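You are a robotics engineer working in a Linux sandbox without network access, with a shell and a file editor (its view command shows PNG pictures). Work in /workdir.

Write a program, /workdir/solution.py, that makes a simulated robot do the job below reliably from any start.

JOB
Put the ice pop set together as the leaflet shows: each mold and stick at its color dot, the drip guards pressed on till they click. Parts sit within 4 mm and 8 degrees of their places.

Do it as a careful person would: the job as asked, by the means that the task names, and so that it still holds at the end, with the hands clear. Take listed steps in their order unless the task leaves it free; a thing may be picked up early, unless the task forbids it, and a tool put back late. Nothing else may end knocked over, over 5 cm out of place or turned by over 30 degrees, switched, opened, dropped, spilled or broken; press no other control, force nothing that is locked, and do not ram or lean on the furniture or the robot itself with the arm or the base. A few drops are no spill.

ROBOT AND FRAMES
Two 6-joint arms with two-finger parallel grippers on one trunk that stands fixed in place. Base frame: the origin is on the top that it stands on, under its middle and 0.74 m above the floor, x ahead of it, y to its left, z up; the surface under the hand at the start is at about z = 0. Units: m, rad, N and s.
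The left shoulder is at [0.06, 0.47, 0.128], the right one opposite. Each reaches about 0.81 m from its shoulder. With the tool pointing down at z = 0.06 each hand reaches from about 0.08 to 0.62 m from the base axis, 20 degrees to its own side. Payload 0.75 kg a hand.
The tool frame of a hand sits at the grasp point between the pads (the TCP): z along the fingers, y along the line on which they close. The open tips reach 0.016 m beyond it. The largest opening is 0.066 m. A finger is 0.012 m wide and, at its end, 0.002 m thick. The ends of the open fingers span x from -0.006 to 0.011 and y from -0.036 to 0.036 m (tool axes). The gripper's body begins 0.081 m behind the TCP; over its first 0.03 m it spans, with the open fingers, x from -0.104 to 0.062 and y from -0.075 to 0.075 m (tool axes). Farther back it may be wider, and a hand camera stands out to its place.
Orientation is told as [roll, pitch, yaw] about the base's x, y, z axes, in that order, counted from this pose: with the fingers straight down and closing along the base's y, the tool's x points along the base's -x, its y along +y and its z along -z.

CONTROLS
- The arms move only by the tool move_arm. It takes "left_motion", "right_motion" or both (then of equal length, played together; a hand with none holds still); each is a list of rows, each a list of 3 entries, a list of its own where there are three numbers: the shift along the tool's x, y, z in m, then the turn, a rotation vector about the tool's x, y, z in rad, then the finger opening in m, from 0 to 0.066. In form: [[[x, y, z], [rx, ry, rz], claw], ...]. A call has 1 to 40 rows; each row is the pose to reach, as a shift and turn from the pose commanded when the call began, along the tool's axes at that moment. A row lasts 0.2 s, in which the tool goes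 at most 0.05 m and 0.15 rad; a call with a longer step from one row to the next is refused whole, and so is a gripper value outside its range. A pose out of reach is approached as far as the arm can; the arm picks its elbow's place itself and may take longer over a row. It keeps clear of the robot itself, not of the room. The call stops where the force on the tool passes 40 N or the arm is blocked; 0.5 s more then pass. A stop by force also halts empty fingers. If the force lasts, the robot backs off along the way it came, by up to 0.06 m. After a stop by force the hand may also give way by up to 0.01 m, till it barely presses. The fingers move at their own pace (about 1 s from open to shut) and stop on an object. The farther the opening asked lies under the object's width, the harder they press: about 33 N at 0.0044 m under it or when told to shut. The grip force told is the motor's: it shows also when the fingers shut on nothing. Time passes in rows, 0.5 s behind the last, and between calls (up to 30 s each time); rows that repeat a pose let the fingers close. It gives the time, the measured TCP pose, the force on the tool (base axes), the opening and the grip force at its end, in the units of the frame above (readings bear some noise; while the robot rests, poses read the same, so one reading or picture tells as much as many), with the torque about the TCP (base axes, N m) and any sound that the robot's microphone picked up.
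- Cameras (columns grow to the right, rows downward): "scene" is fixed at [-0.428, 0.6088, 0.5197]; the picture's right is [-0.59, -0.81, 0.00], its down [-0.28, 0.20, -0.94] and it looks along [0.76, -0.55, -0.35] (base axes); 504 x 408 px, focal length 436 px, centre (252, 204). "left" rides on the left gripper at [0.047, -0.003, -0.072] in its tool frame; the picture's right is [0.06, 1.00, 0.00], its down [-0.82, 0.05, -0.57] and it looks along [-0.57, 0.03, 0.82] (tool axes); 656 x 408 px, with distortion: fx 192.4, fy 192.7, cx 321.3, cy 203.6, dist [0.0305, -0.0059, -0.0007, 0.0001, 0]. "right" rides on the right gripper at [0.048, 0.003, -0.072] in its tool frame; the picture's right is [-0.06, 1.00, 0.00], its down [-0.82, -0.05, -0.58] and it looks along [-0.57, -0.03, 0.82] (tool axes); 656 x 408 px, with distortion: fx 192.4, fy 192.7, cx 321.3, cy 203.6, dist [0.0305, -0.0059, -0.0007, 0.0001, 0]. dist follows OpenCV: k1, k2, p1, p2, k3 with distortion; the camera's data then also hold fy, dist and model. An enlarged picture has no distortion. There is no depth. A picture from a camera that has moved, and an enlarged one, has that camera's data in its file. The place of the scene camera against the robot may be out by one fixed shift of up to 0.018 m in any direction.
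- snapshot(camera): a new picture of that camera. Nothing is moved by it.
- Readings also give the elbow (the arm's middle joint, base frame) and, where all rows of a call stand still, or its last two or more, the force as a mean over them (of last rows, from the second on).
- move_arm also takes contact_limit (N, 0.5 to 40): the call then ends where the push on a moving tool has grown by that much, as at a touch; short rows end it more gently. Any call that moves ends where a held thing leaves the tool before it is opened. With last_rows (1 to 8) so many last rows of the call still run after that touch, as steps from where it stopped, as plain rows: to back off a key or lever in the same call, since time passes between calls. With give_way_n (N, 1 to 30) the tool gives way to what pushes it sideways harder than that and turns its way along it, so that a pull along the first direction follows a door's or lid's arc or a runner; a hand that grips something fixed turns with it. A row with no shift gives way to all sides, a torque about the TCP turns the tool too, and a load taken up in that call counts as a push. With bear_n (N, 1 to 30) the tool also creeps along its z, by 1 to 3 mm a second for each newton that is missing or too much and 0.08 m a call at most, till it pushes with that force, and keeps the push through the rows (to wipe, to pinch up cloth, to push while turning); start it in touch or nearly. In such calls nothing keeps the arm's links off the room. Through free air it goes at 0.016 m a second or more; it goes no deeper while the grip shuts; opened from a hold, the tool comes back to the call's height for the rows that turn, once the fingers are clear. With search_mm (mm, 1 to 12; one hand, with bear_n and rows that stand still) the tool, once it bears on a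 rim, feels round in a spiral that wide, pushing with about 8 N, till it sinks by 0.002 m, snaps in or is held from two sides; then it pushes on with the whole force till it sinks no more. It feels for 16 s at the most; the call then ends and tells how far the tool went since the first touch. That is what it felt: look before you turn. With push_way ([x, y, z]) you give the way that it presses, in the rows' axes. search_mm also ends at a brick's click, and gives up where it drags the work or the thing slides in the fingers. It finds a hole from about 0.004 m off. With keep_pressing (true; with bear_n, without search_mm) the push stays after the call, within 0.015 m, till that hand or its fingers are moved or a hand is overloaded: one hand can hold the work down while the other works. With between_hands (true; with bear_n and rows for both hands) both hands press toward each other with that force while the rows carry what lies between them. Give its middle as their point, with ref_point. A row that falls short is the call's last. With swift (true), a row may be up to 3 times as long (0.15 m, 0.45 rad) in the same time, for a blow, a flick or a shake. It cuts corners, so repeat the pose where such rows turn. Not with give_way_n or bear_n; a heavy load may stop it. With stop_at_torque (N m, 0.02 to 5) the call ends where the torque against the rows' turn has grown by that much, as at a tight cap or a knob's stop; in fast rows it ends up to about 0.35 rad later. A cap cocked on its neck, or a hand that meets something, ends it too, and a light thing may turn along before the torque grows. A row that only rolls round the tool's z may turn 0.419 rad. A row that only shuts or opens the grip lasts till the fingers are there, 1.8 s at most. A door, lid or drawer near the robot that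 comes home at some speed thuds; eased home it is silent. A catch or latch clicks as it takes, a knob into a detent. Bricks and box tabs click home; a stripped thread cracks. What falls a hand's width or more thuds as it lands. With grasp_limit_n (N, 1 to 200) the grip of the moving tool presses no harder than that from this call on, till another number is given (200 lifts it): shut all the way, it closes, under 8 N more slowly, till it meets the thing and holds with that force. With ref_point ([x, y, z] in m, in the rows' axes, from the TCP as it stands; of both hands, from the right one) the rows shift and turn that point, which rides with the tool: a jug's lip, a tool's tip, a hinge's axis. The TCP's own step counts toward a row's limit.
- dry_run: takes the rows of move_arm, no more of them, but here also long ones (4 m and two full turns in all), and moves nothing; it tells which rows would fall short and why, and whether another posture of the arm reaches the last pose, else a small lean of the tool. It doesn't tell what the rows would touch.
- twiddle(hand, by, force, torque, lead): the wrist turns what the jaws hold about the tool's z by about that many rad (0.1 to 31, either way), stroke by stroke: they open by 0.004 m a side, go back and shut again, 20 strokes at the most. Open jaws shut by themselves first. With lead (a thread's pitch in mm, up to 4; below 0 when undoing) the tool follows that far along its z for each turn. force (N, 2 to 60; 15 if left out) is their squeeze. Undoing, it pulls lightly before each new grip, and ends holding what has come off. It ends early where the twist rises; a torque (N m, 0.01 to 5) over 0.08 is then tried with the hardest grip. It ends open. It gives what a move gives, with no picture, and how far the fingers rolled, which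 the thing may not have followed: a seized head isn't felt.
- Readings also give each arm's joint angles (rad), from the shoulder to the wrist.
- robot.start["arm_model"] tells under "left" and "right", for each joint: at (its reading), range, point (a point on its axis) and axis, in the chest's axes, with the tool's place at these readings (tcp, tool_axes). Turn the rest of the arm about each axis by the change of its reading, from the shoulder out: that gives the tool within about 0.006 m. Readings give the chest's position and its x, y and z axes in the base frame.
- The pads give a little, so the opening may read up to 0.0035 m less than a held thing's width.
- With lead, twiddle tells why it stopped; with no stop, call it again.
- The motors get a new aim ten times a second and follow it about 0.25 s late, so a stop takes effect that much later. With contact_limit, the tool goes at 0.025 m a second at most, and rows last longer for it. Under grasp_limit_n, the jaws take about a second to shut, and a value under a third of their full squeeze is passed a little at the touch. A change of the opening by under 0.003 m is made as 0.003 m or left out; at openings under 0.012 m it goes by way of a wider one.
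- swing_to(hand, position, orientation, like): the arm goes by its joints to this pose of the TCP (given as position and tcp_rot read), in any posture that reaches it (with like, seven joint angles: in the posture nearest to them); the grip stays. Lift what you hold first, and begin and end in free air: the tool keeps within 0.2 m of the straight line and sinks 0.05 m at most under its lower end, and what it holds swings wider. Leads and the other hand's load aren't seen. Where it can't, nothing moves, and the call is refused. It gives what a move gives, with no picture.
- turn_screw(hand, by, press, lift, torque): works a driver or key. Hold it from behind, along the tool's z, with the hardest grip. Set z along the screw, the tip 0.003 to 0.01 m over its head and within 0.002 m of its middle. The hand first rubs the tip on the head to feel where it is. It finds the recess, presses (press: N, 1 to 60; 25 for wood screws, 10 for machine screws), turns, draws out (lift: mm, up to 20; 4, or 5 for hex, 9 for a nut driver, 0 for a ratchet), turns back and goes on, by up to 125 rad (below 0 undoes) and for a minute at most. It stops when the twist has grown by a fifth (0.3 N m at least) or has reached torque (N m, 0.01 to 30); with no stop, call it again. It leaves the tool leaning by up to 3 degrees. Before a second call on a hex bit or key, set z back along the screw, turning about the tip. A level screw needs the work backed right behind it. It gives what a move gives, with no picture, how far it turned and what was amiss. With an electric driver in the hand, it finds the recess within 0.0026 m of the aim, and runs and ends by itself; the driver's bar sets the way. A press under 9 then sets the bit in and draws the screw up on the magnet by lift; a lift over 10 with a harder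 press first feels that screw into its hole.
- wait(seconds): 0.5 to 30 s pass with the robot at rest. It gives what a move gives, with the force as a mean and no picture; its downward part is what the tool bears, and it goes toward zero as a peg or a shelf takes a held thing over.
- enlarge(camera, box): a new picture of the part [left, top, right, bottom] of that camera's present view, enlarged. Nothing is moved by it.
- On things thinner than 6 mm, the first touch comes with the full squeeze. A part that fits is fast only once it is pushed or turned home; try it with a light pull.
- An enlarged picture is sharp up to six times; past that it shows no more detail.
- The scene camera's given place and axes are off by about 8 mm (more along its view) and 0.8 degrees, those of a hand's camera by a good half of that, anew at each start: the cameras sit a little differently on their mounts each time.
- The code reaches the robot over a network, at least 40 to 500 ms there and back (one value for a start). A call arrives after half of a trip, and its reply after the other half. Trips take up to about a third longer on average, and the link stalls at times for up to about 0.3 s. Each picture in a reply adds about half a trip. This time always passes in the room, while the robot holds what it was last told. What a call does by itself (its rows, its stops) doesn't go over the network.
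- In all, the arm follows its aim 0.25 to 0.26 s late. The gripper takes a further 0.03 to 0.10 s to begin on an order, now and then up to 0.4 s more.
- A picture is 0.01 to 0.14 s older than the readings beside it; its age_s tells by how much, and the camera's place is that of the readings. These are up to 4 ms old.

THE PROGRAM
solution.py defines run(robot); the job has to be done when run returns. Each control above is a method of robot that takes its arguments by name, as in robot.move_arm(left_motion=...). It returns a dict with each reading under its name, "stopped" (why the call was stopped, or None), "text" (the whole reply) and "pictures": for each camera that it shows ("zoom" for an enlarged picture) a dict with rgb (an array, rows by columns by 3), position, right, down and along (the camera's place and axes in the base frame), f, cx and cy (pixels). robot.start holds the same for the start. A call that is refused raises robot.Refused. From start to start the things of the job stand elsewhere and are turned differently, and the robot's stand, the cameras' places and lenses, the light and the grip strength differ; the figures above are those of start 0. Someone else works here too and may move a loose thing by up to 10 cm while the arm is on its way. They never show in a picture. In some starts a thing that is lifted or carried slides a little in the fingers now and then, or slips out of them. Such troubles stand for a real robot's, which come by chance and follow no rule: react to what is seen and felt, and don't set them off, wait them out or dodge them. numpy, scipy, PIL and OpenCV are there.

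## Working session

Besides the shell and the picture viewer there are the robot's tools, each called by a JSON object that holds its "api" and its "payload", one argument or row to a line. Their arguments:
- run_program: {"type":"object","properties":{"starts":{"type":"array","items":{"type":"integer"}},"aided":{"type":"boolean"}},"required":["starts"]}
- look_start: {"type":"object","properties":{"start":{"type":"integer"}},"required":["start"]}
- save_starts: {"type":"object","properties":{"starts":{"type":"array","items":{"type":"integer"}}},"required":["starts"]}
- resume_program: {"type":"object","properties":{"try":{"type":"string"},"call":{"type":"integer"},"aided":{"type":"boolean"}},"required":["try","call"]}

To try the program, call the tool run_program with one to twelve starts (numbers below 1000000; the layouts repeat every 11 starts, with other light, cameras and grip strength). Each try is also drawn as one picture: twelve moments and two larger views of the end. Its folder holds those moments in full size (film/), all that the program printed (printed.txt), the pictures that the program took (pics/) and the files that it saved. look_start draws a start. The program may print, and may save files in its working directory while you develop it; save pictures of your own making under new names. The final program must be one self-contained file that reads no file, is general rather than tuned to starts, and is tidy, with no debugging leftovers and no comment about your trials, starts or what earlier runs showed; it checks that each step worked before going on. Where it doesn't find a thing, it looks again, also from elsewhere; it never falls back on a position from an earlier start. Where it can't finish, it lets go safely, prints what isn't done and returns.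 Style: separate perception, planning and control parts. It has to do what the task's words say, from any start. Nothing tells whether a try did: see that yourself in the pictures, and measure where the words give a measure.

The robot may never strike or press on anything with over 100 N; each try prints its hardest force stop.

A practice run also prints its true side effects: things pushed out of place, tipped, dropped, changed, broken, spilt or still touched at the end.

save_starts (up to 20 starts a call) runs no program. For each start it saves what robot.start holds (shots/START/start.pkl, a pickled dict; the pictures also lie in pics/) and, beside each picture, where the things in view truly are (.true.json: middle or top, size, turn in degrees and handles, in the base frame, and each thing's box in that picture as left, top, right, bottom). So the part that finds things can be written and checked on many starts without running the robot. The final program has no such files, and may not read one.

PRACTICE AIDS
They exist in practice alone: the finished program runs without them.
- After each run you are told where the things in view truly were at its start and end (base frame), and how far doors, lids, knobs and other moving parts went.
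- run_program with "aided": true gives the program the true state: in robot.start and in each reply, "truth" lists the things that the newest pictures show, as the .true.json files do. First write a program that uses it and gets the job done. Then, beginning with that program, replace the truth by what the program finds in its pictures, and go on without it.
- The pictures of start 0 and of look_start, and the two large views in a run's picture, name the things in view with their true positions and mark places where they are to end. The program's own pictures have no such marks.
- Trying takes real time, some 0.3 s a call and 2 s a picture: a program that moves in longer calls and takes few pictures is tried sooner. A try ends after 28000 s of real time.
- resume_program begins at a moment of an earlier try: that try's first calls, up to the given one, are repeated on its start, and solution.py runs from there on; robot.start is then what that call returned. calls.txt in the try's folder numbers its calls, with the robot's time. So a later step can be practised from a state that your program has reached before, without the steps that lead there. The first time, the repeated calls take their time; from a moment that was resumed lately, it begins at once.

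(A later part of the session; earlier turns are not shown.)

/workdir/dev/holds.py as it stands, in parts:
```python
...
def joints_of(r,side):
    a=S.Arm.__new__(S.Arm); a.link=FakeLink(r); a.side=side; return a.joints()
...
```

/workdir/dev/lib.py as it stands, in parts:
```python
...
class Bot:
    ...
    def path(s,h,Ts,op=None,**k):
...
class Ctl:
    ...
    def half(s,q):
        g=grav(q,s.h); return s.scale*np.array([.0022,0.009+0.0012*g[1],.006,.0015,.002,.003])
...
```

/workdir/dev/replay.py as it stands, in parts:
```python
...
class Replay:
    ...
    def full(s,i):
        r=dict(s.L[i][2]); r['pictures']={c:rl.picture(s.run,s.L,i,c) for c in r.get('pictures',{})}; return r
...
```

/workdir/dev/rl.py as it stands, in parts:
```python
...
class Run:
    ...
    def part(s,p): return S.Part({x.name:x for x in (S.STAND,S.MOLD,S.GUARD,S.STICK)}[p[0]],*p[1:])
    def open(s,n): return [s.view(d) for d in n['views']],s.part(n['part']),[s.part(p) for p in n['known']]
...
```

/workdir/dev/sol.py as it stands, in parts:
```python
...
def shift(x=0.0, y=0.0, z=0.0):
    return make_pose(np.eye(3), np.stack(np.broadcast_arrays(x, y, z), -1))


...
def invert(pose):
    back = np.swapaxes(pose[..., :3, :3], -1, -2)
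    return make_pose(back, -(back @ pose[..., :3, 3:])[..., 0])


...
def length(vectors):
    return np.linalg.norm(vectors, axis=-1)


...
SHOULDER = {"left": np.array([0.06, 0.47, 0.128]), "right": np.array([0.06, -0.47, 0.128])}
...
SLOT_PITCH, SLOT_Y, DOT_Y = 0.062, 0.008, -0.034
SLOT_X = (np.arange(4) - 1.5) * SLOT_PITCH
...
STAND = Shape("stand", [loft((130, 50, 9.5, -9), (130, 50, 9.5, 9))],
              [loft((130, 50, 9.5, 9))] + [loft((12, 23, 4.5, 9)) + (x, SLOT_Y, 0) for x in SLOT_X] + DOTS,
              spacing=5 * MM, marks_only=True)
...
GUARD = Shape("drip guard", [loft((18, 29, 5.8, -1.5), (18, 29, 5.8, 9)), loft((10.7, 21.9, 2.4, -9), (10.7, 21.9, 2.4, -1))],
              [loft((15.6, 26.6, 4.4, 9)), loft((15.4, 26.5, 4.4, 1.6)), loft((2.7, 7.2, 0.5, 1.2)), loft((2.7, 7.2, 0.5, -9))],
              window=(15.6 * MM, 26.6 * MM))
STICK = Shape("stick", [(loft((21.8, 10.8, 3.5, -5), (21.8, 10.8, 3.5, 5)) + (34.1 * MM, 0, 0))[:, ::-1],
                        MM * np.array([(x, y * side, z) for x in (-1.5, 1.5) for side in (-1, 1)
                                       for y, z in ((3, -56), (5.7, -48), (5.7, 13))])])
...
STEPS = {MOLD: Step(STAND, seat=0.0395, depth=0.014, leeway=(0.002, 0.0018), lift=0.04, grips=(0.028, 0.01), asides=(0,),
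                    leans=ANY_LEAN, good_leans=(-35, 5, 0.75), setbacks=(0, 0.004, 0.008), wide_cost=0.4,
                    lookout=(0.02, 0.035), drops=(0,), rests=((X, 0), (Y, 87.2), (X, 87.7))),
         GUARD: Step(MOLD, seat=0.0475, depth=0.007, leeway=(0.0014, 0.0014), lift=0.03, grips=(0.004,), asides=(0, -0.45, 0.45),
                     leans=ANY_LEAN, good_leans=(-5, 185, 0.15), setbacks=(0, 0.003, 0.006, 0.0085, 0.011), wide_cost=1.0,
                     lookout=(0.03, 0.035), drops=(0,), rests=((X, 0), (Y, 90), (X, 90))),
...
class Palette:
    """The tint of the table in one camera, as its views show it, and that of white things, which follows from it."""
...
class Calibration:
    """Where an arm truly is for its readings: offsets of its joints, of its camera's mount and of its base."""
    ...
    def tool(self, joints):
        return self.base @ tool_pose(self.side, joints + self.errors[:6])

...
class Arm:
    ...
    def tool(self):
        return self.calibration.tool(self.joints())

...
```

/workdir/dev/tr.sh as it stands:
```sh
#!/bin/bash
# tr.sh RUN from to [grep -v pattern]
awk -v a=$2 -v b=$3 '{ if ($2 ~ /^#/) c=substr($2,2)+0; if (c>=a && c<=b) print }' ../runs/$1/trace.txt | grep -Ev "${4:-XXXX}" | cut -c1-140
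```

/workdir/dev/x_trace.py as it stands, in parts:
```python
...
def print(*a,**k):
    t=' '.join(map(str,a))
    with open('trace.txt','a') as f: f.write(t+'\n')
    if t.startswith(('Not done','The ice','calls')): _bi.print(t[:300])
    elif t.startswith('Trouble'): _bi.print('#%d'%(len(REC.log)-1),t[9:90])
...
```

View /workdir/pics/a.png

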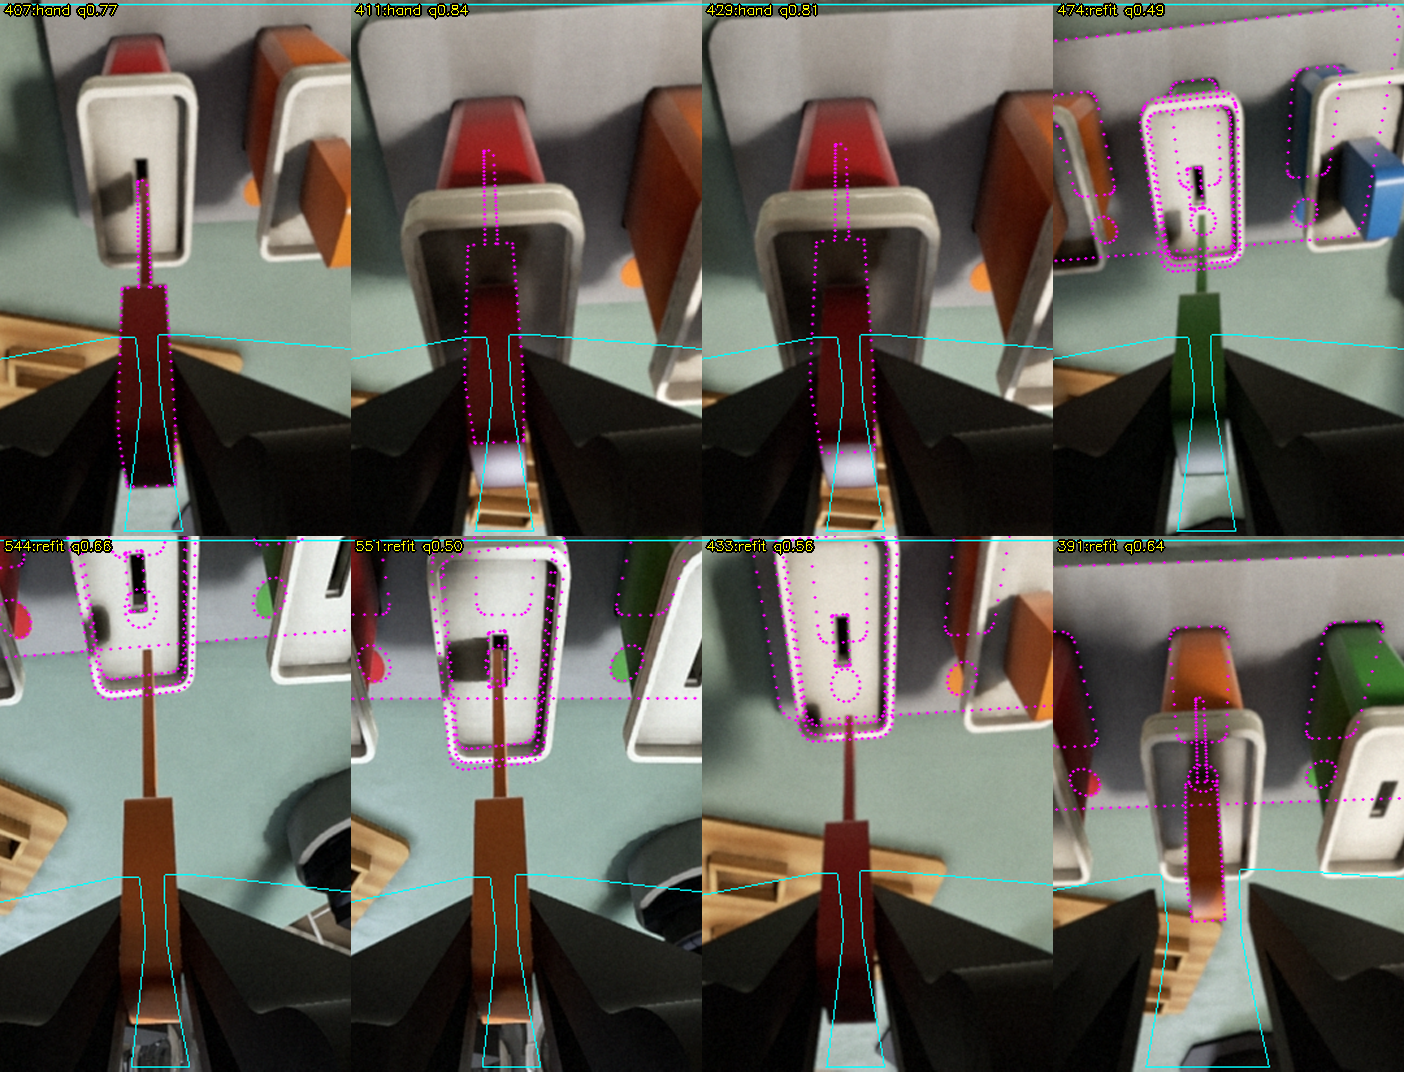

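```bash
cd /workdir/dev; grep -c "slipped" ../runs/02[235]*/trace.txt | grep -v ":0"; ./tr.sh 025_start17 95 260 "refit stand"; echo; ./tr.sh 025_start6 150 200 "refit stand" | tail -12
```

```text
../runs/025_start13/trace.txt:1
../runs/025_start14/trace.txt:1
../runs/025_start17/trace.txt:1
 295 #97 identify red stick at 365 -190 56: 356 -189 64 tilt 2 q0.88 f0.87 a0.71 c0.98 n142 views 2 (6.6s)
 295 #97 identify orange stick at 65 35 56: 68 45 56 tilt 8 q0.64 f0.81 a0.60 c0.33 n77 views 2 (5.1s)
 295 #97 identify orange stick at 94 27 11: 69 39 52 tilt 23 q0.60 f0.72 a0.54 c0.51 n82 views 2 (4.1s)
 295 #97 identify orange stick at 50 50 56: 57 49 26 tilt 110 q0.44 f0.79 a0.65 c0.53 n161 views 3 (5.2s)
 295 #97 identify green stick at 315 -140 64: 315 -142 64 tilt 1 q0.94 f0.84 a0.69 c0.99 n145 views 2 (1.9s)
 295 #97 identify blue stick at 420 -245 56: 397 -239 64 tilt 1 q0.77 f0.84 a0.70 c1.00 n125 views 2 (2.9s)
 319 #99 identify drip guard at 360 -352 16: 357 -353 19 tilt 1 q0.83 f0.97 a0.84 c0.96 n348 views 2 (3.8s)
 329 #103 identify drip guard at 319 -306 17: 317 -306 18 tilt 0 q0.77 f1.00 a0.87 c0.98 n313 views 2 (4.8s)
 338 #105 identify drip guard at 199 -224 24: 203 -225 18 tilt 0 q0.77 f0.98 a0.76 c0.80 n331 views 2 (4.4s)
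 347 #107 identify drip guard at 200 -230 28: 203 -225 18 tilt 0 q0.80 f0.99 a0.83 c0.85 n512 views 3 (7.0s)
 347 #107 identify drip guard at 276 -264 17: 276 -259 18 tilt 0 q0.85 f0.98 a0.89 c0.99 n515 views 3 (7.9s)
 347 #107 identify orange mold at 73 32 36: 47 47 25 tilt 88 q0.64 f0.68 a0.54 c0.93 n168 views 2 (2.6s)
 347 #107 identify orange mold at 51 40 44: 42 49 33 tilt 103 q0.65 f0.71 a0.61 c0.94 n200 views 3 (3.6s)
 377 #110 identify orange mold at 51 40 44: 47 48 24 tilt 88 q0.66 f0.76 a0.64 c0.94 n314 views 4 (6.1s)
 377 #110 identify orange mold at 51 40 44: 45 47 24 tilt 89 q0.67 f0.87 a0.73 c0.97 n222 views 3 (4.4s)
 377 #110 identify orange mold at 51 40 44: 47 48 24 tilt 88 q0.64 f0.78 a0.66 c0.94 n306 views 4 (5.3s)
 377 #110 identify orange mold at 51 40 44: 46 48 24 tilt 88 q0.70 f0.88 a0.72 c0.98 n197 views 3 (3.7s)
 377 #110 identify orange mold at 51 40 44: 45 47 24 tilt 89 q0.67 f0.87 a0.73 c0.97 n222 views 3 (5.9s)
 377 #110 identify orange mold at 51 40 44: 47 48 24 tilt 88 q0.64 f0.78 a0.66 c0.94 n306 views 4 (5.3s)
 416 #116 identify orange mold at 45 46 44: 49 46 40 tilt 114 q0.62 f0.68 a0.54 c0.95 n135 views 2 (2.3s)
 424 #118 identify orange mold at 68 28 23: 47 48 24 tilt 89 q0.67 f0.68 a0.56 c0.91 n226 views 3 (4.9s)
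 432 #120 identify orange mold at 68 28 23: 47 48 23 tilt 89 q0.68 f0.75 a0.63 c0.93 n308 views 4 (5.7s)
 432 #120 identify orange mold at 68 33 23: 46 47 24 tilt 88 q0.69 f0.85 a0.70 c0.97 n239 views 3 (4.3s)
 432 #120 identify orange mold at 68 28 23: 47 48 23 tilt 89 q0.68 f0.75 a0.63 c0.94 n308 views 4 (5.6s)
 473 #130 identify orange mold at 68 33 23: 46 47 24 tilt 88 q0.69 f0.85 a0.70 c0.97 n239 views 3 (8.8s)
 473 #130 identify orange mold at 68 28 23: 47 48 23 tilt 89 q0.68 f0.75 a0.63 c0.94 n308 views 4 (8.5s)
 473 #130 identify orange mold at 39 43 26: 46 47 22 tilt 88 q0.82 f0.86 a0.66 c0.97 n194 views 2 (5.5s)
 502 #133   refit orange mold q0.66 f0.57 a0.36 c1.00 n78 d -0.1 2.6 0.7 deg -0.5 0.4 -2.8 
 533 #145 identify orange mold at 75 101 44: 80 90 25 tilt 90 q0.87 f0.77 a0.60 c1.00 n164 views 2 (2.6s)
 533 #145 plan orange mold slot 1 right w28 grasp-tilt 52 cost 2.5  
 552 #148   refit orange mold q0.73 f0.83 a0.60 c1.00 n92 d -0.2 -0.1 1.2 deg -2.7 0.2 1.6 
 572 #156   in hand q0.90 f0.99 a0.73 c1.00 n79 d 0.3 0.1 -1.7 deg 0.0 -0.3 -0.0 
 580 #161   in hand q0.93 f0.99 a0.73 c1.00 n82 d -0.0 -0.0 -0.0 deg 0.0 -0.1 0.0 
 584 #164   in hand q0.93 f0.99 a0.69 c1.00 n77 d 0.0 -0.2 0.0 deg 0.0 -0.0 0.0 
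 589 #167   refit orange mold q0.74 f0.95 a0.71 c1.00 n93 d -0.6 0.0 0.1 deg 0.0 -0.1 -0.7 
 589 #167 plan blue mold slot 3 left w50 grasp-tilt 30 cost 1.8  
 601 #170   refit blue mold q0.85 f0.88 a0.51 c1.00 n107 d -0.1 -0.4 -0.8 deg -0.5 -0.3 0.2 
 626 #179   in hand q0.82 f0.87 a0.47 c0.99 n154 d 0.3 -0.3 1.0 deg -0.1 -0.0 -0.2 
 634 #184   in hand q0.81 f0.88 a0.50 c0.99 n152 d 0.0 0.1 0.2 deg 0.1 0.0 -0.0 
 639 #187   in hand q0.82 f0.98 a0.46 c0.99 n153 d -0.1 0.1 -0.1 deg 0.2 0.0 -0.1 
 644 #190   refit blue mold q0.89 f0.91 a0.57 c1.00 n112 d 0.2 -0.5 0.4 deg -0.0 0.2 0.1 
 644 #190 plan green mold slot 2 left w50 grasp-tilt 52 cost 3.9  
 656 #193   refit green mold q0.72 f0.81 a0.56 c1.00 n103 d 2.8 0.5 0.3 deg 0.2 -1.3 -0.1 
Trouble: the left arm stopped: stopped in row 9 (left hand): the held thing left the tool; the commanded pose is now the measured one.
Trouble: the green mold slipped out.
 680 #206 identify green mold at 128 132 12: 131 133 14 tilt 89 q0.87 f0.90 a0.77 c0.99 n250 views 2 (2.6s)
 680 #206 plan green mold slot 2 right w50 grasp-tilt 52 cost 4.9  (1.8s)
 700 #209   refit green mold q0.68 f0.69 a0.46 c1.00 n95 d -0.1 0.1 -0.1 deg -1.1 -2.0 -0.6 
 718 #217   in hand q0.83 f0.98 a0.66 c1.00 n185 d 13.1 -0.3 -1.2 deg -0.3 -10.0 -0.8 
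 724 #220   in hand q0.84 f0.98 a0.67 c0.94 n189 d 1.2 -1.4 2.3 deg -0.9 1.0 -0.7 
 736 #227   in hand q0.83 f0.98 a0.66 c0.94 n186 d -0.1 0.1 0.1 deg 0.1 0.2 0.0 
Trouble: the part does not go in.
 744 #232   in hand q0.85 f0.98 a0.66 c0.95 n189 d 0.1 -0.1 -0.0 deg -0.2 -0.1 -0.1 
 755 #239   in hand q0.84 f0.98 a0.66 c0.94 n188 d -0.3 0.3 0.1 deg 0.4 0.3 0.2 
Trouble: the part does not go in.
 764 #244   in hand q0.83 f0.98 a0.66 c0.96 n185 d -0.2 0.1 0.2 deg 0.3 0.1 0.1 
 776 #251   in hand q0.85 f0.98 a0.65 c0.99 n191 d -1.5 1.5 1.7 deg 1.2 0.8 0.8 
 787 #258   in hand q0.87 f0.98 a0.65 c0.98 n196 d 0.0 0.2 -0.1 deg 0.5 0.0 0.2 

 427 #161   in hand q0.82 f0.96 a0.66 c1.00 n152 d 1.5 -0.2 -0.5 deg -0.5 0.0 0.0 
 436 #167   in hand q0.88 f0.95 a0.64 c1.00 n163 d -0.2 -0.2 0.2 deg -0.2 0.0 -0.0 
 439 #169   in hand q0.89 f0.95 a0.64 c1.00 n166 d -0.0 0.0 0.0 deg 0.1 -0.0 0.0 
 444 #172   refit red mold q0.84 f0.97 a0.71 c1.00 n128 d -0.7 0.5 0.3 deg -0.1 -0.0 0.2 
 444 #172 plan red mold slot 0 left w50 grasp-tilt 30 cost 2.7  
 448 #174   refit red mold q0.83 f0.84 a0.46 c1.00 n105 d 2.2 -0.4 -1.8 deg -0.0 -0.0 0.0 
 468 #182   in hand q0.86 f0.77 a0.30 c0.97 n161 d -0.3 0.1 0.6 deg -0.1 0.0 0.2 
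 475 #187   in hand q0.86 f0.78 a0.32 c0.98 n161 d 0.0 0.0 -0.2 deg -0.1 0.0 0.0 
 480 #190   in hand q0.87 f0.96 a0.30 c0.97 n164 d -0.0 -0.0 -0.2 deg -0.2 0.0 -0.2 
 485 #193   refit red mold q0.91 f0.90 a0.55 c1.00 n114 d -0.4 0.4 0.5 deg 0.0 -0.3 -0.5 
Not done: no mold sits at the orange dot; no drip guard sits at the red dot; no drip guard sits at the orange dot; no drip guard sits at the
calls 195 real 937 s in calls 714 s
```

View /workdir/runs/025_start17/film.png

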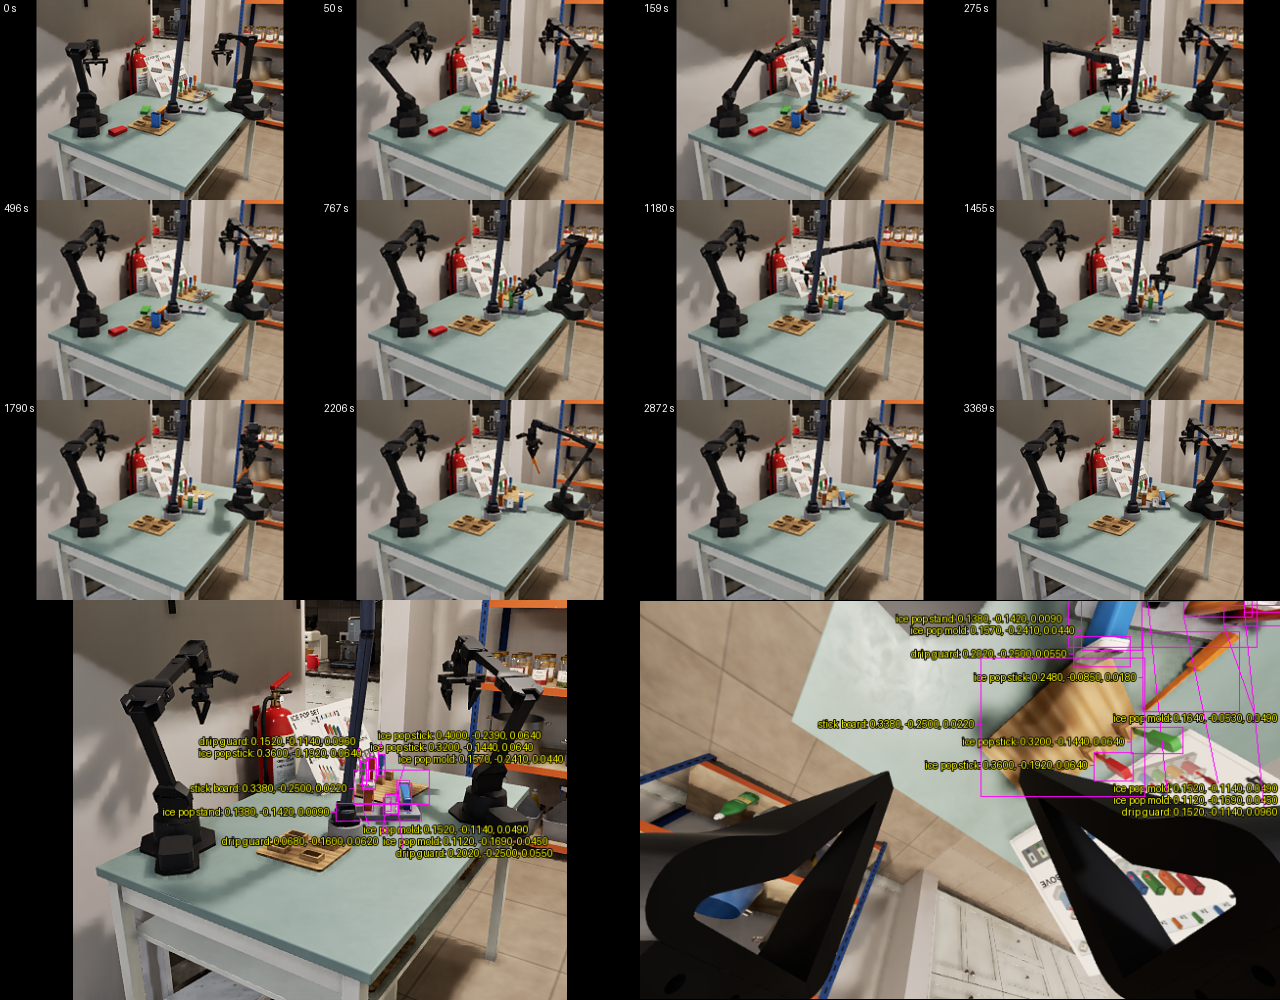

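```bash
cd /workdir/dev; ./tr.sh 025_start17 370 600 "in hand|identify" | cut -c1-120; python t90.py 025_start17 217 230;  python t90.py 025_start17 385 395
```

```text
1049 #378   refit stand q0.87 f0.91 a0.42 c1.00 n206 d 0.2 -0.3 0.0 deg 0.0 0.0 0.1 
1049 #378   refit orange mold q0.90 f0.70 a0.33 c1.00 n72 d 0.4 -0.6 0.7 deg 0.0 0.0 0.6 
1061 #385   refit stand q0.88 f0.93 a0.48 c1.00 n167 d -0.2 0.3 0.1 deg 0.0 -0.1 0.1 
1061 #385   refit orange mold q0.80 f0.65 a0.19 c1.00 n15 d -1.9 0.3 -0.0 deg 0.0 -0.0 0.2 
1070 #391   refit stand q0.84 f0.97 a0.47 c1.00 n159 d -0.3 -0.1 -0.0 deg 0.0 -0.1 0.0 
1070 #391   refit orange mold q0.77 f0.65 a0.19 c1.00 n14 d 0.2 -0.0 0.0 deg -0.0 -0.0 -0.3 
Trouble: the part does not go in.
1083 #396   refit stand q0.86 f0.91 a0.38 c1.00 n187 d 0.6 0.0 -0.2 deg 0.0 0.0 -0.1 
1083 #396   refit orange mold q0.71 f0.55 a0.23 c1.00 n58 d 1.7 -0.8 0.2 deg -0.0 0.0 0.9 
1092 #401   refit stand q0.88 f0.92 a0.55 c1.00 n251 d -0.4 -0.3 0.2 deg -0.1 -0.1 -0.1 
1092 #401   refit orange mold q0.80 f0.92 a0.22 c1.00 n14 d -0.1 3.0 0.0 deg 0.0 0.0 0.1 
1102 #407   refit stand q0.87 f0.92 a0.53 c1.00 n246 d 0.2 -0.1 0.1 deg -0.1 -0.1 0.0 
1102 #407   refit orange mold q0.82 f0.95 a0.36 c1.00 n16 d 0.4 -0.6 0.0 deg 0.1 0.0 -0.2 
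Trouble: the part does not go in.
1115 #412   refit stand q0.88 f0.90 a0.47 c1.00 n222 d -0.0 0.2 0.1 deg -0.0 -0.0 0.1 
1115 #412   refit orange mold q0.89 f0.68 a0.30 c1.00 n70 d -0.2 -1.9 0.7 deg 0.0 -0.0 -0.5 
1127 #419   refit stand q0.89 f0.97 a0.51 c1.00 n170 d -0.1 0.4 -0.0 deg 0.0 -0.0 0.1 
1127 #419   refit orange mold q0.77 f0.82 a0.21 c1.00 n13 d -0.0 0.5 0.0 deg -0.0 -0.0 -0.1 
1137 #425   refit stand q0.90 f0.94 a0.53 c1.00 n212 d 0.2 -0.2 0.4 deg -0.1 0.0 -0.1 
1137 #425   refit drip guard q0.87 f0.96 a0.42 c1.00 n178 d 0.1 -0.4 1.0 deg -0.0 -0.1 -0.1 
1142 #427   refit stand q0.93 f0.90 a0.32 c1.00 n115 d 0.1 -0.2 -0.5 deg 0.0 0.0 0.0 
1142 #427   refit drip guard q0.92 f0.99 a0.64 c1.00 n135 d 0.0 0.1 0.8 deg 0.0 0.0 0.3 
1151 #433   press right True force [ 1.   6.9 23. ] 
1154 #434 plan drip guard slot 0 right w36 grasp-tilt 15 cost 1.4  (1.9s)
1160 #436   refit drip guard q0.86 f0.97 a0.75 c1.00 n168 d -0.1 -0.6 -0.3 deg -0.0 -0.5 -0.2 
1176 #444   refit stand q0.95 f0.82 a0.28 c1.00 n117 d 0.0 -0.0 0.1 deg -0.0 0.1 -0.0 
1176 #444   refit red mold q0.84 f0.80 a0.42 c1.00 n111 d 0.3 1.1 -0.9 deg 0.2 -0.1 -0.3 
1184 #449   refit stand q0.90 f0.71 a0.33 c1.00 n161 d -0.1 -0.1 0.1 deg 0.1 0.0 -0.1 
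1184 #449   refit red mold q0.84 f0.98 a0.59 c1.00 n30 d -1.5 2.0 -0.1 deg 0.2 0.1 0.0 
1196 #456   refit stand q0.91 f0.73 a0.34 c1.00 n164 d 0.1 -0.3 -0.1 deg 0.0 -0.0 0.0 
1196 #456   refit red mold q0.82 f0.97 a0.57 c1.00 n30 d 0.7 0.4 -0.2 deg 0.1 -0.0 0.2 
1204 #461   refit stand q0.91 f0.73 a0.34 c1.00 n167 d 0.1 0.2 0.1 deg 0.1 0.0 0.1 
1204 #461   refit red mold q0.83 f0.94 a0.52 c1.00 n39 d 0.0 0.3 0.3 deg -0.2 -0.0 -0.2 
Trouble: the part does not go in.
1212 #466   refit stand q0.95 f0.78 a0.27 c1.00 n109 d 0.1 0.2 0.1 deg 0.0 0.1 0.0 
1212 #466   refit red mold q0.87 f0.76 a0.36 c1.00 n106 d 0.7 -3.5 -0.2 deg -0.1 0.0 -0.2 
1220 #471   refit stand q0.92 f0.67 a0.30 c1.00 n163 d -0.2 -0.2 0.1 deg 0.1 0.1 -0.1 
1220 #471   refit red mold q0.85 f0.97 a0.58 c1.00 n39 d -0.3 -0.2 -0.0 deg -0.1 0.2 0.2 
1230 #477   refit stand q0.89 f0.79 a0.41 c1.00 n201 d -0.1 0.3 0.1 deg 0.1 -0.1 0.0 
1230 #477   refit drip guard q0.89 f0.99 a0.47 c1.00 n172 d 0.0 -0.0 1.0 deg 0.0 -0.0 -0.1 
1232 #479   refit stand q0.90 f0.96 a0.45 c1.00 n182 d -0.3 0.1 0.2 deg -0.0 -0.1 0.2 
1232 #479   refit drip guard q0.83 f0.99 a0.43 c1.00 n120 d -0.2 0.1 0.9 deg -0.0 -0.1 -0.3 
1242 #485   press right True force [ 0.4  1.4 20.6] 
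1245 #486 plan drip guard slot 3 right w36 grasp-tilt 15 cost 1.5  
1251 #488   refit drip guard q0.88 f0.99 a0.76 c1.00 n169 d -0.0 0.5 -0.5 deg -0.1 -0.2 0.1 
1266 #496   refit stand q0.92 f0.93 a0.45 c1.00 n126 d 0.4 -0.3 -0.5 deg -0.1 0.1 -0.3 
1266 #496   refit blue mold q0.88 f0.82 a0.48 c1.00 n117 d 0.8 0.3 -0.4 deg 0.1 -0.0 0.1 
1279 #503   refit stand q0.89 f0.80 a0.35 c1.00 n160 d -0.7 0.3 -0.3 deg -0.1 0.1 0.0 
1279 #503   refit blue mold q0.84 f0.98 a0.56 c1.00 n28 d -1.2 3.6 0.0 deg 0.0 -0.0 -0.1 
1286 #508   refit stand q0.87 f0.86 a0.41 c1.00 n160 d 0.1 -0.2 -0.6 deg -0.0 0.0 -0.0 
1286 #508   refit blue mold q0.80 f0.94 a0.52 c1.00 n39 d 2.6 0.1 0.1 deg -0.2 0.2 0.3 
1297 #515   refit stand q0.84 f0.86 a0.41 c1.00 n156 d -0.3 -0.1 -0.7 deg -0.1 0.4 0.0 
1297 #515   refit blue mold q0.82 f0.94 a0.52 c1.00 n39 d -0.3 0.1 -0.2 deg -0.0 0.1 0.5 
Trouble: the part does not go in.
1310 #520   refit stand q0.87 f0.96 a0.41 c1.00 n93 d -1.6 0.7 -0.6 deg 0.0 0.1 -0.1 
1310 #520   refit blue mold q0.57 f0.74 a0.41 c1.00 n65 d 0.7 -2.8 -0.7 deg 0.0 -0.0 -1.0 
1323 #527   refit stand q0.64 f0.88 a0.30 c1.00 n127 d -0.8 0.3 -1.2 deg 0.0 0.5 0.3 
1323 #527   refit blue mold q0.44 f0.91 a0.48 c1.00 n16 d 2.8 -2.8 -0.1 deg -0.1 0.1 -0.3 
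Trouble: the blue mold is not where it was.
1352 #542   refit drip guard q0.87 f0.95 a0.73 c1.00 n167 d 0.3 0.2 -0.8 deg 0.1 -0.0 -0.0 
1359 #546 plan drip guard slot 3 right w36 grasp-tilt 0 cost 1.2  
1371 #548   refit drip guard q0.93 f0.96 a0.74 c1.00 n191 d -0.2 0.0 0.1 deg -0.0 -0.0 0.1 
1385 #556   refit stand q0.74 f0.82 a0.42 c1.00 n126 d -4.5 -1.1 -2.4 deg 0.2 -0.3 -0.2 
1385 #556   refit blue mold q0.65 f0.82 a0.43 c1.00 n54 d 1.5 -0.6 -0.8 deg 0.0 0.0 -0.2 
1394 #562   refit stand q0.68 f0.75 a0.34 c1.00 n112 d 2.3 -1.5 -0.2 deg -0.1 0.0 0.2 
1394 #562   refit blue mold q0.25 f0.50 a0.14 c1.00 n8 d 4.1 1.5 0.0 deg -0.0 -0.0 -0.4 
Trouble: the blue mold is not where it was.
1420 #578   refit drip guard q0.88 f0.97 a0.75 c1.00 n180 d 0.0 -0.1 -1.5 deg -0.1 0.0 -0.0 
1428 #582 plan blue mold slot 3 right w28 grasp-tilt 0 cost 1.0  
1443 #584   refit blue mold q0.83 f0.88 a0.53 c1.00 n101 d 0.5 0.2 -0.3 deg 1.0 -0.5 0.1 
1461 #592   refit stand q0.41 f0.67 a0.37 c1.00 n108 d 5.0 -2.0 -0.7 deg 0.1 -0.1 0.2 
Trouble: the stand is not where it was.
#217 LOOK q0.83 est c [  84.8 -138.8   82. ] tilt 10.3 | truth [  87. -139.   82.] tilt 9 yaw 60 | est-true part [-2.2  0.2  0. ] base [-3.9 -0.4  0.1] grasp y.x 0.01 lean 42
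#218 move rows 1 foot [-7.4  0.1 20.1] ang [ -0.2 -10.1  -0.5] F [ 1. -1.  0.] open 48.4
#219 move rows 13 foot [14.2  0.3 22.7] ang [ 0.3  0.1 -0.1] F [ 3. -2. -2.] open 48.1
#220 LOOK q0.84 est c [  80.2 -150.7   87.5] tilt 1.1 | truth [  81. -153.   90.] tilt 4 yaw 60 | est-true part [-0.8  2.3 -2.5] base [-4.2 -0.4  0. ] grasp y.x 0.03 lean 43
#221 move rows 7 foot [-0.2  0.3 14. ] ang [-0.  -0.  -0.2] F [-2.  1.  5.] open 48.1
#222 move rows 5 foot [-0.8  0.4 11.1] ang [ 0.  -0.1 -0.4] F [-1.  0.  4.] open 48.1
#223 move rows 5 foot [-0.4 -0.1  8.3] ang [-0.  -0.  -0.2] F [-0. -0.  4.] open 48.1
#224 move rows 5 foot [ 0.7 -0.5  4.5] ang [0.  0.1 0.1] F [-1. -1.  4.] open 48.1
#225 move rows 5 foot [ 0.5 -0.3  3.2] ang [0.  0.1 0.3] F [-2. -1.  5.] open 48.1
#226 move rows 5 foot [ 0.7 -0.7  2.3] ang [-0.2  0.1  0.5] F [-0.  2.  3.] open 48.1
#227 LOOK q0.83 est c [  83.5 -138.6   64.9] tilt 0.3 | truth [  84. -141.   67.] tilt 3 yaw 62 | est-true part [-0.5  2.4 -2.1] base [-4.1 -0.6 -0. ] grasp y.x 0.03 lean 43
#228 move rows 6 foot [-2.1 -2.7 -1.1] ang [ 0.  -0.6  0.7] F [-1. -1.  8.] open 48.1
#229 move rows 8 foot [-1.8 -2.3 16.4] ang [-0.  -0.7  0.9] F [-0.  2. -6.] open 48.1
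#230 move rows 1 foot [-2.3 -1.9 17. ] ang [-0.  -0.7  0.9] F [-1.  2. -6.] open 48.1
#385 LOOK q0.91 est c [114.4 -84.4 105.3] tilt 0.2 | truth [118. -84. 105.] tilt 0 yaw -119 | est-true part [-3.6 -0.4  0.3] base [-3.   1.3 -0.5] grasp y.x 1.00 lean 0
#386 move rows 6 foot [-0.  -0.2 14.8] ang [-0.1  0.2 -0.3] F [-0.  0. -6.] open 35.1
#387 move rows 5 foot [ 0.8 -0.   9.7] ang [ 0.1  0.1 -0.2] F [-0. -0.  2.] open 35.1
#388 move rows 5 foot [ 0.5 -0.2  8.2] ang [0.  0.1 0.3] F [-1. -3.  2.] open 35.1
#389 move rows 5 foot [-0.7 -0.3  6.3] ang [ 0.2 -0.3  0.1] F [0. 2. 3.] open 35.1
#390 move rows 5 foot [-0.1 -0.1  5.8] ang [ 0.1 -0.1  0.1] F [0. 0. 2.] open 35.1
#391 LOOK q0.88 est c [116.  -82.6 107.8] tilt 0.2 | truth [120. -82. 108.] tilt 0 yaw -119 | est-true part [-4.  -0.6 -0.2] base [-3.   1.4 -0.5] grasp y.x 1.00 lean 0
#392 move rows 7 foot [-2.2 -0.4  0.4] ang [-0.  -0.6  0.1] F [ 2.  2. 11.] open 35.1
#393 move rows 7 foot [-2.  -1.2 14.7] ang [-0.2 -0.7 -0.2] F [ 1.  1. -6.] open 35.1
#394 move rows 1 foot [-2.2 -1.3 15. ] ang [-0.1 -0.8 -0.2] F [-0.  1. -6.] open 35.1
#395 move rows 31 foot [-0.4 30.7 36. ] ang [-0.2  0.  -0.1] F [1. 5. 2.] open 35.1
```

```bash
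cd /workdir/dev; cat > t91.py <<'E'
"""insertion statistics of recorded runs"""
import sys,glob,os,rl,sol as S,numpy as np,pickle
from sol import *
np.set_printoptions(suppress=True,linewidth=200)
rows=[]
for d in sorted(glob.glob('/workdir/runs/02[235]_start*')):
    R=rl.Run(os.path.basename(d)); L=R.L
    hs=[n for n in R.notes if n['kind']=='hand']
    for n in hs:
        c=n['call']; rf=[x for x in R.at(c,'refit')]
        if not rf or c+2>=len(L): continue
        base=rf[-1]; shape=R.part(n['part']).shape
        if STEPS[shape].base.name!=base['part'][0]: continue
        v=n['views'][0]; side=v['side']; cal=S.Calibration(side,R.mount[side],S.Palette(),v['errors'])
        grasp=invert(n['pose'])@cal.tool(v['joints'])
        bs=STEPS[shape].base
        def rel(j):
            F=invert(base['pose'])@cal.tool(j)@invert(grasp)@shift(z=-shape.half[2]); r=F[:3,3].copy()
            if bs is STAND: r[:2]-=min([(x,SLOT_Y) for x in SLOT_X],key=lambda s:abs(s[0]-r[0]))
            r[2]-=bs.half[2] if shape is not STICK else 0.001
            return r*1e3
        r0=rel(v['joints'])
        if not(r0[2]<9 and length(r0[:2])<4): continue
        if L[c+1][0]!='move_arm' or not isinstance(L[c+1][2],dict): continue
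        r1=rel(rl.joints_of(L[c+1][2],side))
        if r1[2]>r0[2]-0.5: continue
        ok=r1[2]<-2.2 if shape is not GUARD else r1[2]<-2
        tr=L[c][2].get('truth') or []
        def err(x): 
            p=x['pose']; ts=[t for t in tr if x['part'][0] in t['name']]
            if not ts: return np.full(3,np.nan)
            t=min(ts,key=lambda t:length(np.array(t['centre'])-p[:3,3])); return (p[:3,3]-t['centre'])*1e3
        e=(err(n)-err(base))@base['pose'][:3,:3]
        rows.append((R.run,c,shape.name[:5],side[0],ok,r0,r1,e,abs(grasp[0,1])<.5,length((cal.tool(v['joints'])[:3,3]-SHOULDER[side])[:2])))
pickle.dump(rows,open('t91.pkl','wb'))
for name in ('mold','drip ','stick'):
    rs=[r for r in rows if r[2]==name]; good=[r for r in rs if r[4]]
    a=np.array([np.r_[r[5][:2],r[6][:2],r[6][:2]-r[5][:2],r[7][:2]] for r in good])
    print(name,len(rs),'fail',len(rs)-len(good),'rms before/after/change/percerr',np.sqrt(np.nanmean(a**2,0)).round(2),'max',np.nanmax(np.abs(a),0).round(1))
    for r in rs:
        if not r[4]: print('   ',r[0],r[1],r[3],'wide' if r[8] else '','before',r[5].round(1),'after',r[6].round(1),'err',r[7].round(1),'reach %.2f'%r[9])
E
python t91.py
```

```text
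mold 55 fail 7 rms before/after/change/percerr [0.56 0.52 0.55 0.68 0.73 0.82 1.01 0.86] max [1.5 1.2 1.8 1.4 1.6 2.  6.1 2.4]
    025_start10 126 r wide before [0.9 0.2 3.2] after [-3.6 -0.9  1.8] err [11.5  0.7  0.6] reach 0.38
    025_start10 150 r wide before [ 1.2 -0.3  2.4] after [-4.6 -2.2  1.9] err [10.2  0.2  0.9] reach 0.38
    025_start10 266 r  before [ 0.1 -1.7  3.3] after [-0.  -2.7 -0.1] err [-0.7  0.6 -0.3] reach 0.44
    025_start17 227 r wide before [ 0.8 -1.   2.4] after [-2.1 -2.7 -1.1] err [-4.4  1.7 -2.1] reach 0.31
    025_start17 239 r wide before [ 0.4 -0.4  3.1] after [-2.8 -2.2 -1.3] err [-2.9  1.3 -2.5] reach 0.31
    025_start19 185 l  before [ 0.3 -0.6  5.8] after [ 0.8 -2.  -0. ] err [ 0.6  0.6 -0.9] reach 0.53
    025_start7 116 l  before [ 0.8 -0.3  4.9] after [-0.2  0.4 -1.7] err [-0.3  0.1 -0.7] reach 0.56
drip  53 fail 8 rms before/after/change/percerr [0.6  0.57 0.48 0.6  0.7  0.78 0.81 0.84] max [1.3 1.2 1.4 1.6 1.9 2.  2.2 2.5]
    025_start13 343 r  before [0.2 0.  5. ] after [ 0.3 -3.2 -0.2] err [-1.6  1.5 -0.5] reach 0.44
    025_start14 899 r wide before [-0.1  1.   6.8] after [ 0.7  4.4 -0. ] err [-0.2  1.   0.3] reach 0.49
    025_start15 229 r  before [-0.5 -0.3  1.4] after [-0.5 -0.9 -1.9] err [ 1.   1.6 -0.1] reach 0.53
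    025_start17 391 r  before [-0.1 -0.   5.8] after [-2.2 -0.4  0.4] err [2.2 0.1 0.3] reach 0.39
    025_start17 407 r  before [-0.8  1.   4.7] after [-1.8  1.1  0.2] err [-0.2 -2.2  0.2] reach 0.39
    025_start17 419 r  before [ 0.6 -0.5  3.1] after [ 0.1 -0.9 -1.8] err [0.1 0.3 0.6] reach 0.39
    025_start17 461 r  before [ 0.1 -0.1  6. ] after [0.1 2.4 0.2] err [ 0.7 -3.   0.5] reach 0.45
    025_start17 515 r  before [ 0.6 -0.   4.6] after [0.8 3.9 0.4] err [-1.5 -4.6  0.1] reach 0.28
stick 40 fail 0 rms before/after/change/percerr [0.4  0.48 0.74 0.52 0.8  0.75 0.44 1.16] max [0.9 1.2 1.7 1.2 1.7 2.4 1.  5.4]
```

```bash
cd /workdir/dev; sed -n 85,170p ../src/e_scene.py; cat ../src/e_calibration.py | sed -n 5,72p; grep -n "def sits" -A8 ../src/*.py | head -12
```

```text
    def blocks(self, *without):
        """The obstacles on the table; a stick that was first seen upright stands in a holder."""
        holders = [Block(shift(*part.pose[:2, 3], STICK_HOLDER_HALF[Z]) @ turn(Z, heading_of(part.pose)), STICK_HOLDER_HALF)
                   for part in self.first_seen if in_holder(part.shape, part.pose)]
        return self.ground.boards + holders + [block for part in self.others(*without) for block in part.blocks()]

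    def colour(self, shape, slot):
        return WHITE if shape is GUARD else self.dots[slot]

    def missing(self, shape):
        """The colours of the parts of this shape whose place is not known."""
        colours = [self.colour(shape, slot) for slot in range(len(self.dots))]
        for part in self.parts:
            if part.shape is shape:
                colours.remove(part.colour)
        return colours

    def seated(self, shape, slot):
        """The part of this shape that sits at a slot, if any does."""
        return next((part for part in self.parts if part.shape is shape and (part.slot == slot or shape is STAND)), None)

    def seat(self, shape, slot):
        """The pose that a part is to have at a slot, or None while its base is not there."""
        base = self.seated(STEPS[shape].base, slot)
        return None if base is None else base.pose @ seat_on_base(shape, slot)

    def open_seats(self, shape):
        """For each slot that is ready for a part of this shape: the pose that it is to have."""
        return {slot: self.seat(shape, slot) for slot in range(len(self.dots))
                if self.seated(STEPS[shape].base, slot) and not self.seated(shape, slot)}

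    def borne_by(self, base):
        """The seated parts that rest on a part, directly or not."""
        above = list(STEPS)[[STAND, *STEPS].index(base.shape):]
        return [part for part in self.parts
                if part.slot is not None and part.shape in above and (part.slot == base.slot or base.shape is STAND)]

    def move(self, part, pose):
        """Takes in a new pose of a part. What is fixed stays level, and what it bears moves along."""
        change = (levelled(pose, part.pose[Z, 3]) if part.fixed else pose) @ invert(part.pose)
        for moved in [part] + self.borne_by(part):
            moved.pose = change @ moved.pose

    def forget(self, part):
        borne = self.borne_by(part)
        if part.shape is STAND:
            self.riders = [replace(rider, pose=invert(part.pose) @ rider.pose) for rider in borne]
        self.parts = self.others(part, *borne)

    def add(self, part):
        """Takes in a part; if it is where it belongs, it counts as seated from now on."""
        part.slot = None
        if part.shape is STAND:
            part.pose = levelled(part.pose, STAND.half[Z])
            self.parts += [replace(rider, pose=part.pose @ rider.pose) for rider in self.riders]
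        else:
            for slot, seat in self.open_seats(part.shape).items():
                if part.colour == self.colour(part.shape, slot) and sits(part.pose, seat, 4 * MM, 6 * DEG):
                    part.slot, part.pose = slot, levelled(part.pose, seat[Z, 3])
        self.parts.append(part)

    def supports(self, shape, near=(0, 0), within=np.inf):
        """The points on which a part of this shape may rest."""
        points = [CELLS[self.ground.roomy if shape is GUARD else self.ground.open]]
        if shape is not STAND:
            points += [CELLS[cells_under([block], 0.0) & self.ground.open] + (0, 0, block.pose[Z, 3] + block.half[Z])
                       for block in self.blocks() if block.pose[Z, Z] > 0.99]
            points += [seat[:3, 3] + rounded_outline(0.001, 0.001, 0.001, -shape.half[Z]) for seat in self.open_seats(shape).values()]
        points = np.vstack(points)
        return points[length(points[:, :2] - near[:2]) < within]

    def free_spots(self, near, count):
        """Bare places with room round them, the nearest first."""
        spots = CELLS[(self.ground.bare > 0.045) & ~cells_under(self.blocks(), 0.055)]
        spots, chosen = spots[np.argsort(length(spots - near))], []
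        while len(spots) and len(chosen) < count:
            chosen.append(spots[0])
            spots = spots[length(spots - spots[0]) > 0.06]
        return np.reshape(chosen, (-1, 3))


def sits(pose, seat, distance, angle):
    """Whether a part is this near to a pose, either way round."""
    distances, angles = apart(pose, seat @ turn(Z, np.array([0, np.pi])))
    return distances[0] < distance and angles.min() < angle
    def __init__(self, side, mount, palette, errors=np.zeros(18)):
        self.side, self.mount, self.palette = side, mount, palette
        self.adopt(errors)

    def adopt(self, errors):
        self.errors = errors
        self.base = shift(*SHOULDER[self.side]) @ from_twist(errors[12:]) @ shift(*-SHOULDER[self.side])
        self.eye = self.mount @ from_twist(errors[6:12])

    def links(self, joints):
        return [self.base @ pose for pose in link_poses(self.side, joints + self.errors[:6])]

    def tool(self, joints):
        return self.base @ tool_pose(self.side, joints + self.errors[:6])

    def camera(self, joints):
        return self.tool(joints) @ self.eye

    def joints(self, tool):
        return solve_joints(self.side, invert(self.base) @ tool) - self.errors[:6]

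    def sensitivity(self, joints, stand):
        """How the stand seems to shift and turn (in its own frame) for each error, then for a move on the table."""
        seen = invert(self.camera(joints)) @ stand
        changed = [Calibration(self.side, self.mount, None, self.errors + step).camera(joints) for step in 1e-5 * np.eye(18)]
        slopes = np.moveaxis(to_twist(invert(seen) @ invert(np.array(changed)) @ stand), 0, -1) / 1e-5
        return np.concatenate([slopes, np.broadcast_to(np.eye(6)[:, [0, 1, 5]], slopes.shape[:-1] + (3,))], -1)


class Sighting:
    """The stand as one view shows it: its pose in the camera's frame, and how firmly (in its own frame)."""
    NOISE = np.array([0.4 * MM, 0.4 * MM, 0.5 * MM, 0.003, 0.002, 0.002])

    def __init__(self, view, fit):
        rotation = np.kron(np.eye(2), fit.pose[:3, :3])
        doubt = np.linalg.inv(rotation.T @ fit.information @ rotation + np.eye(6)) + np.diag(self.NOISE ** 2)
        self.view, self.seen = view, invert(view.camera) @ fit.pose
        self.firmness, self.misfit = np.linalg.cholesky(np.linalg.inv(doubt)).T, 0.0


def calibrate(calibrations, sightings):
    """Finds the errors with which all sightings show the stand in one place on the table; returns that place."""
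    spread = np.concatenate([Calibration.SPREAD] * len(calibrations) + [np.full(3, 100)])
    stand = levelled(sightings[-1].view.camera @ sightings[-1].seen, STAND.half[Z])
    for tolerance in (np.inf, 30, 10, 5, 4, 4):
        errors = np.concatenate([calibration.errors for calibration in calibrations] + [np.zeros(3)])
        information, pull = np.diag(spread ** -2.0), -errors / spread ** 2
        for sighting in sightings:
            calibration, joints = sighting.view.calibration, sighting.view.joints
            miss = sighting.firmness @ to_twist(invert(stand) @ calibration.camera(joints) @ sighting.seen)
            slope = np.zeros((6, len(spread)))
            columns = np.r_[18 * calibrations.index(calibration) + np.arange(18), -3:0]
            slope[:, columns] = sighting.firmness @ calibration.sensitivity(joints, stand)
            sighting.misfit = length(miss)
            trust = 1 / (1 + (sighting.misfit / tolerance) ** 2)
            information, pull = information + trust * slope.T @ slope, pull + trust * slope.T @ miss
        *steps, (x, y, yaw) = np.split(np.linalg.solve(information, pull), 18 * np.arange(1, len(calibrations) + 1))
        for calibration, step in zip(calibrations, steps):
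            calibration.adopt(calibration.errors + step)
        stand = stand @ shift(x, y) @ turn(Z, yaw)
    return stand


def read_dots(stand, views):
    """The colour of the dot at each slot."""
    dots = place_points(stand, np.array([rounded_outline(0.004, 0.004, 0.004, 0.009) + (x, DOT_Y, 0) for x in SLOT_X]))
    labels = np.hstack([labels_at(view, view.labels, dots) for view in views])
    return max(itertools.permutations(COLOUR_NAMES), key=lambda order: (labels == np.array(order)[:, None]).sum())
../src/e_scene.py:166:def sits(pose, seat, distance, angle):
../src/e_scene.py-167-    """Whether a part is this near to a pose, either way round."""
../src/e_scene.py-168-    distances, angles = apart(pose, seat @ turn(Z, np.array([0, np.pi])))
../src/e_scene.py-169-    return distances[0] < distance and angles.min() < angle
```

```bash
cd /workdir/dev; cat > t92.py <<'E'
"""t92.py RUN a b : truth of things that change between calls"""
import sys,rl,numpy as np
R=rl.Run(sys.argv[1]); a,b=int(sys.argv[2]),int(sys.argv[3]); seen=[]
for c in range(0,b+1):
    r=R.L[c][2]
    if not isinstance(r,dict) or not r.get('truth'): continue
    for t in r['truth']:
        if 'leaflet' in t['name']: continue
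        p=np.array(t['centre']); m=[s for s in seen if s['name']==t['name'] and np.abs(np.array(s['centre'])-p).max()<.0016 and abs(s['tilt']-t['tilt'])<2 and abs((s['yaw']-t['yaw']+180)%360-180)<2]
        if not m:
            seen.append(t)
            if c>=a and p[2]<float(sys.argv[4]) if len(sys.argv)>4 else c>=a: print('#%d %s %s yaw %d tilt %d'%(c,t['name'][-5:],np.round(p*1e3).astype(int),t['yaw'],t['tilt']))
E
python t92.py 025_start17 490 600 0.1; echo; python t92.py 025_start10 525 552 0.1
```

```text
#493 guard [ 279 -257   46] yaw -49 tilt 0
#516  mold [  57 -191   50] yaw -119 tilt 2
#530 guard [ -77 -144   52] yaw 60 tilt 0
#532 guard [ -52 -159   25] yaw 60 tilt 0
#533 guard [ -52 -159   21] yaw 60 tilt 0
#534 guard [ -52 -159   18] yaw 60 tilt 0
#535 guard [ -52 -159   15] yaw 60 tilt 0
#536 guard [ -52 -159   13] yaw 60 tilt 0
#538 guard [ -52 -158   10] yaw 60 tilt 0
#553 guard [ -51 -158   39] yaw 59 tilt 0
#565 guard [ -92 -130   45] yaw 150 tilt 0
#567 guard [ -76 -104   26] yaw 150 tilt 0
#568 guard [ -76 -104   20] yaw 150 tilt 0
#569 guard [ -77 -103   18] yaw 150 tilt 0
#570 guard [ -77 -104   16] yaw 150 tilt 1
#571 guard [ -76 -104   13] yaw 150 tilt 0
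#574 guard [ -76 -104   10] yaw 150 tilt 0
#589  mold [  59 -192   89] yaw -120 tilt 0
#591  mold [  27 -196   99] yaw 64 tilt 0

#530 stick [300 -32  86] yaw 39 tilt 1
```

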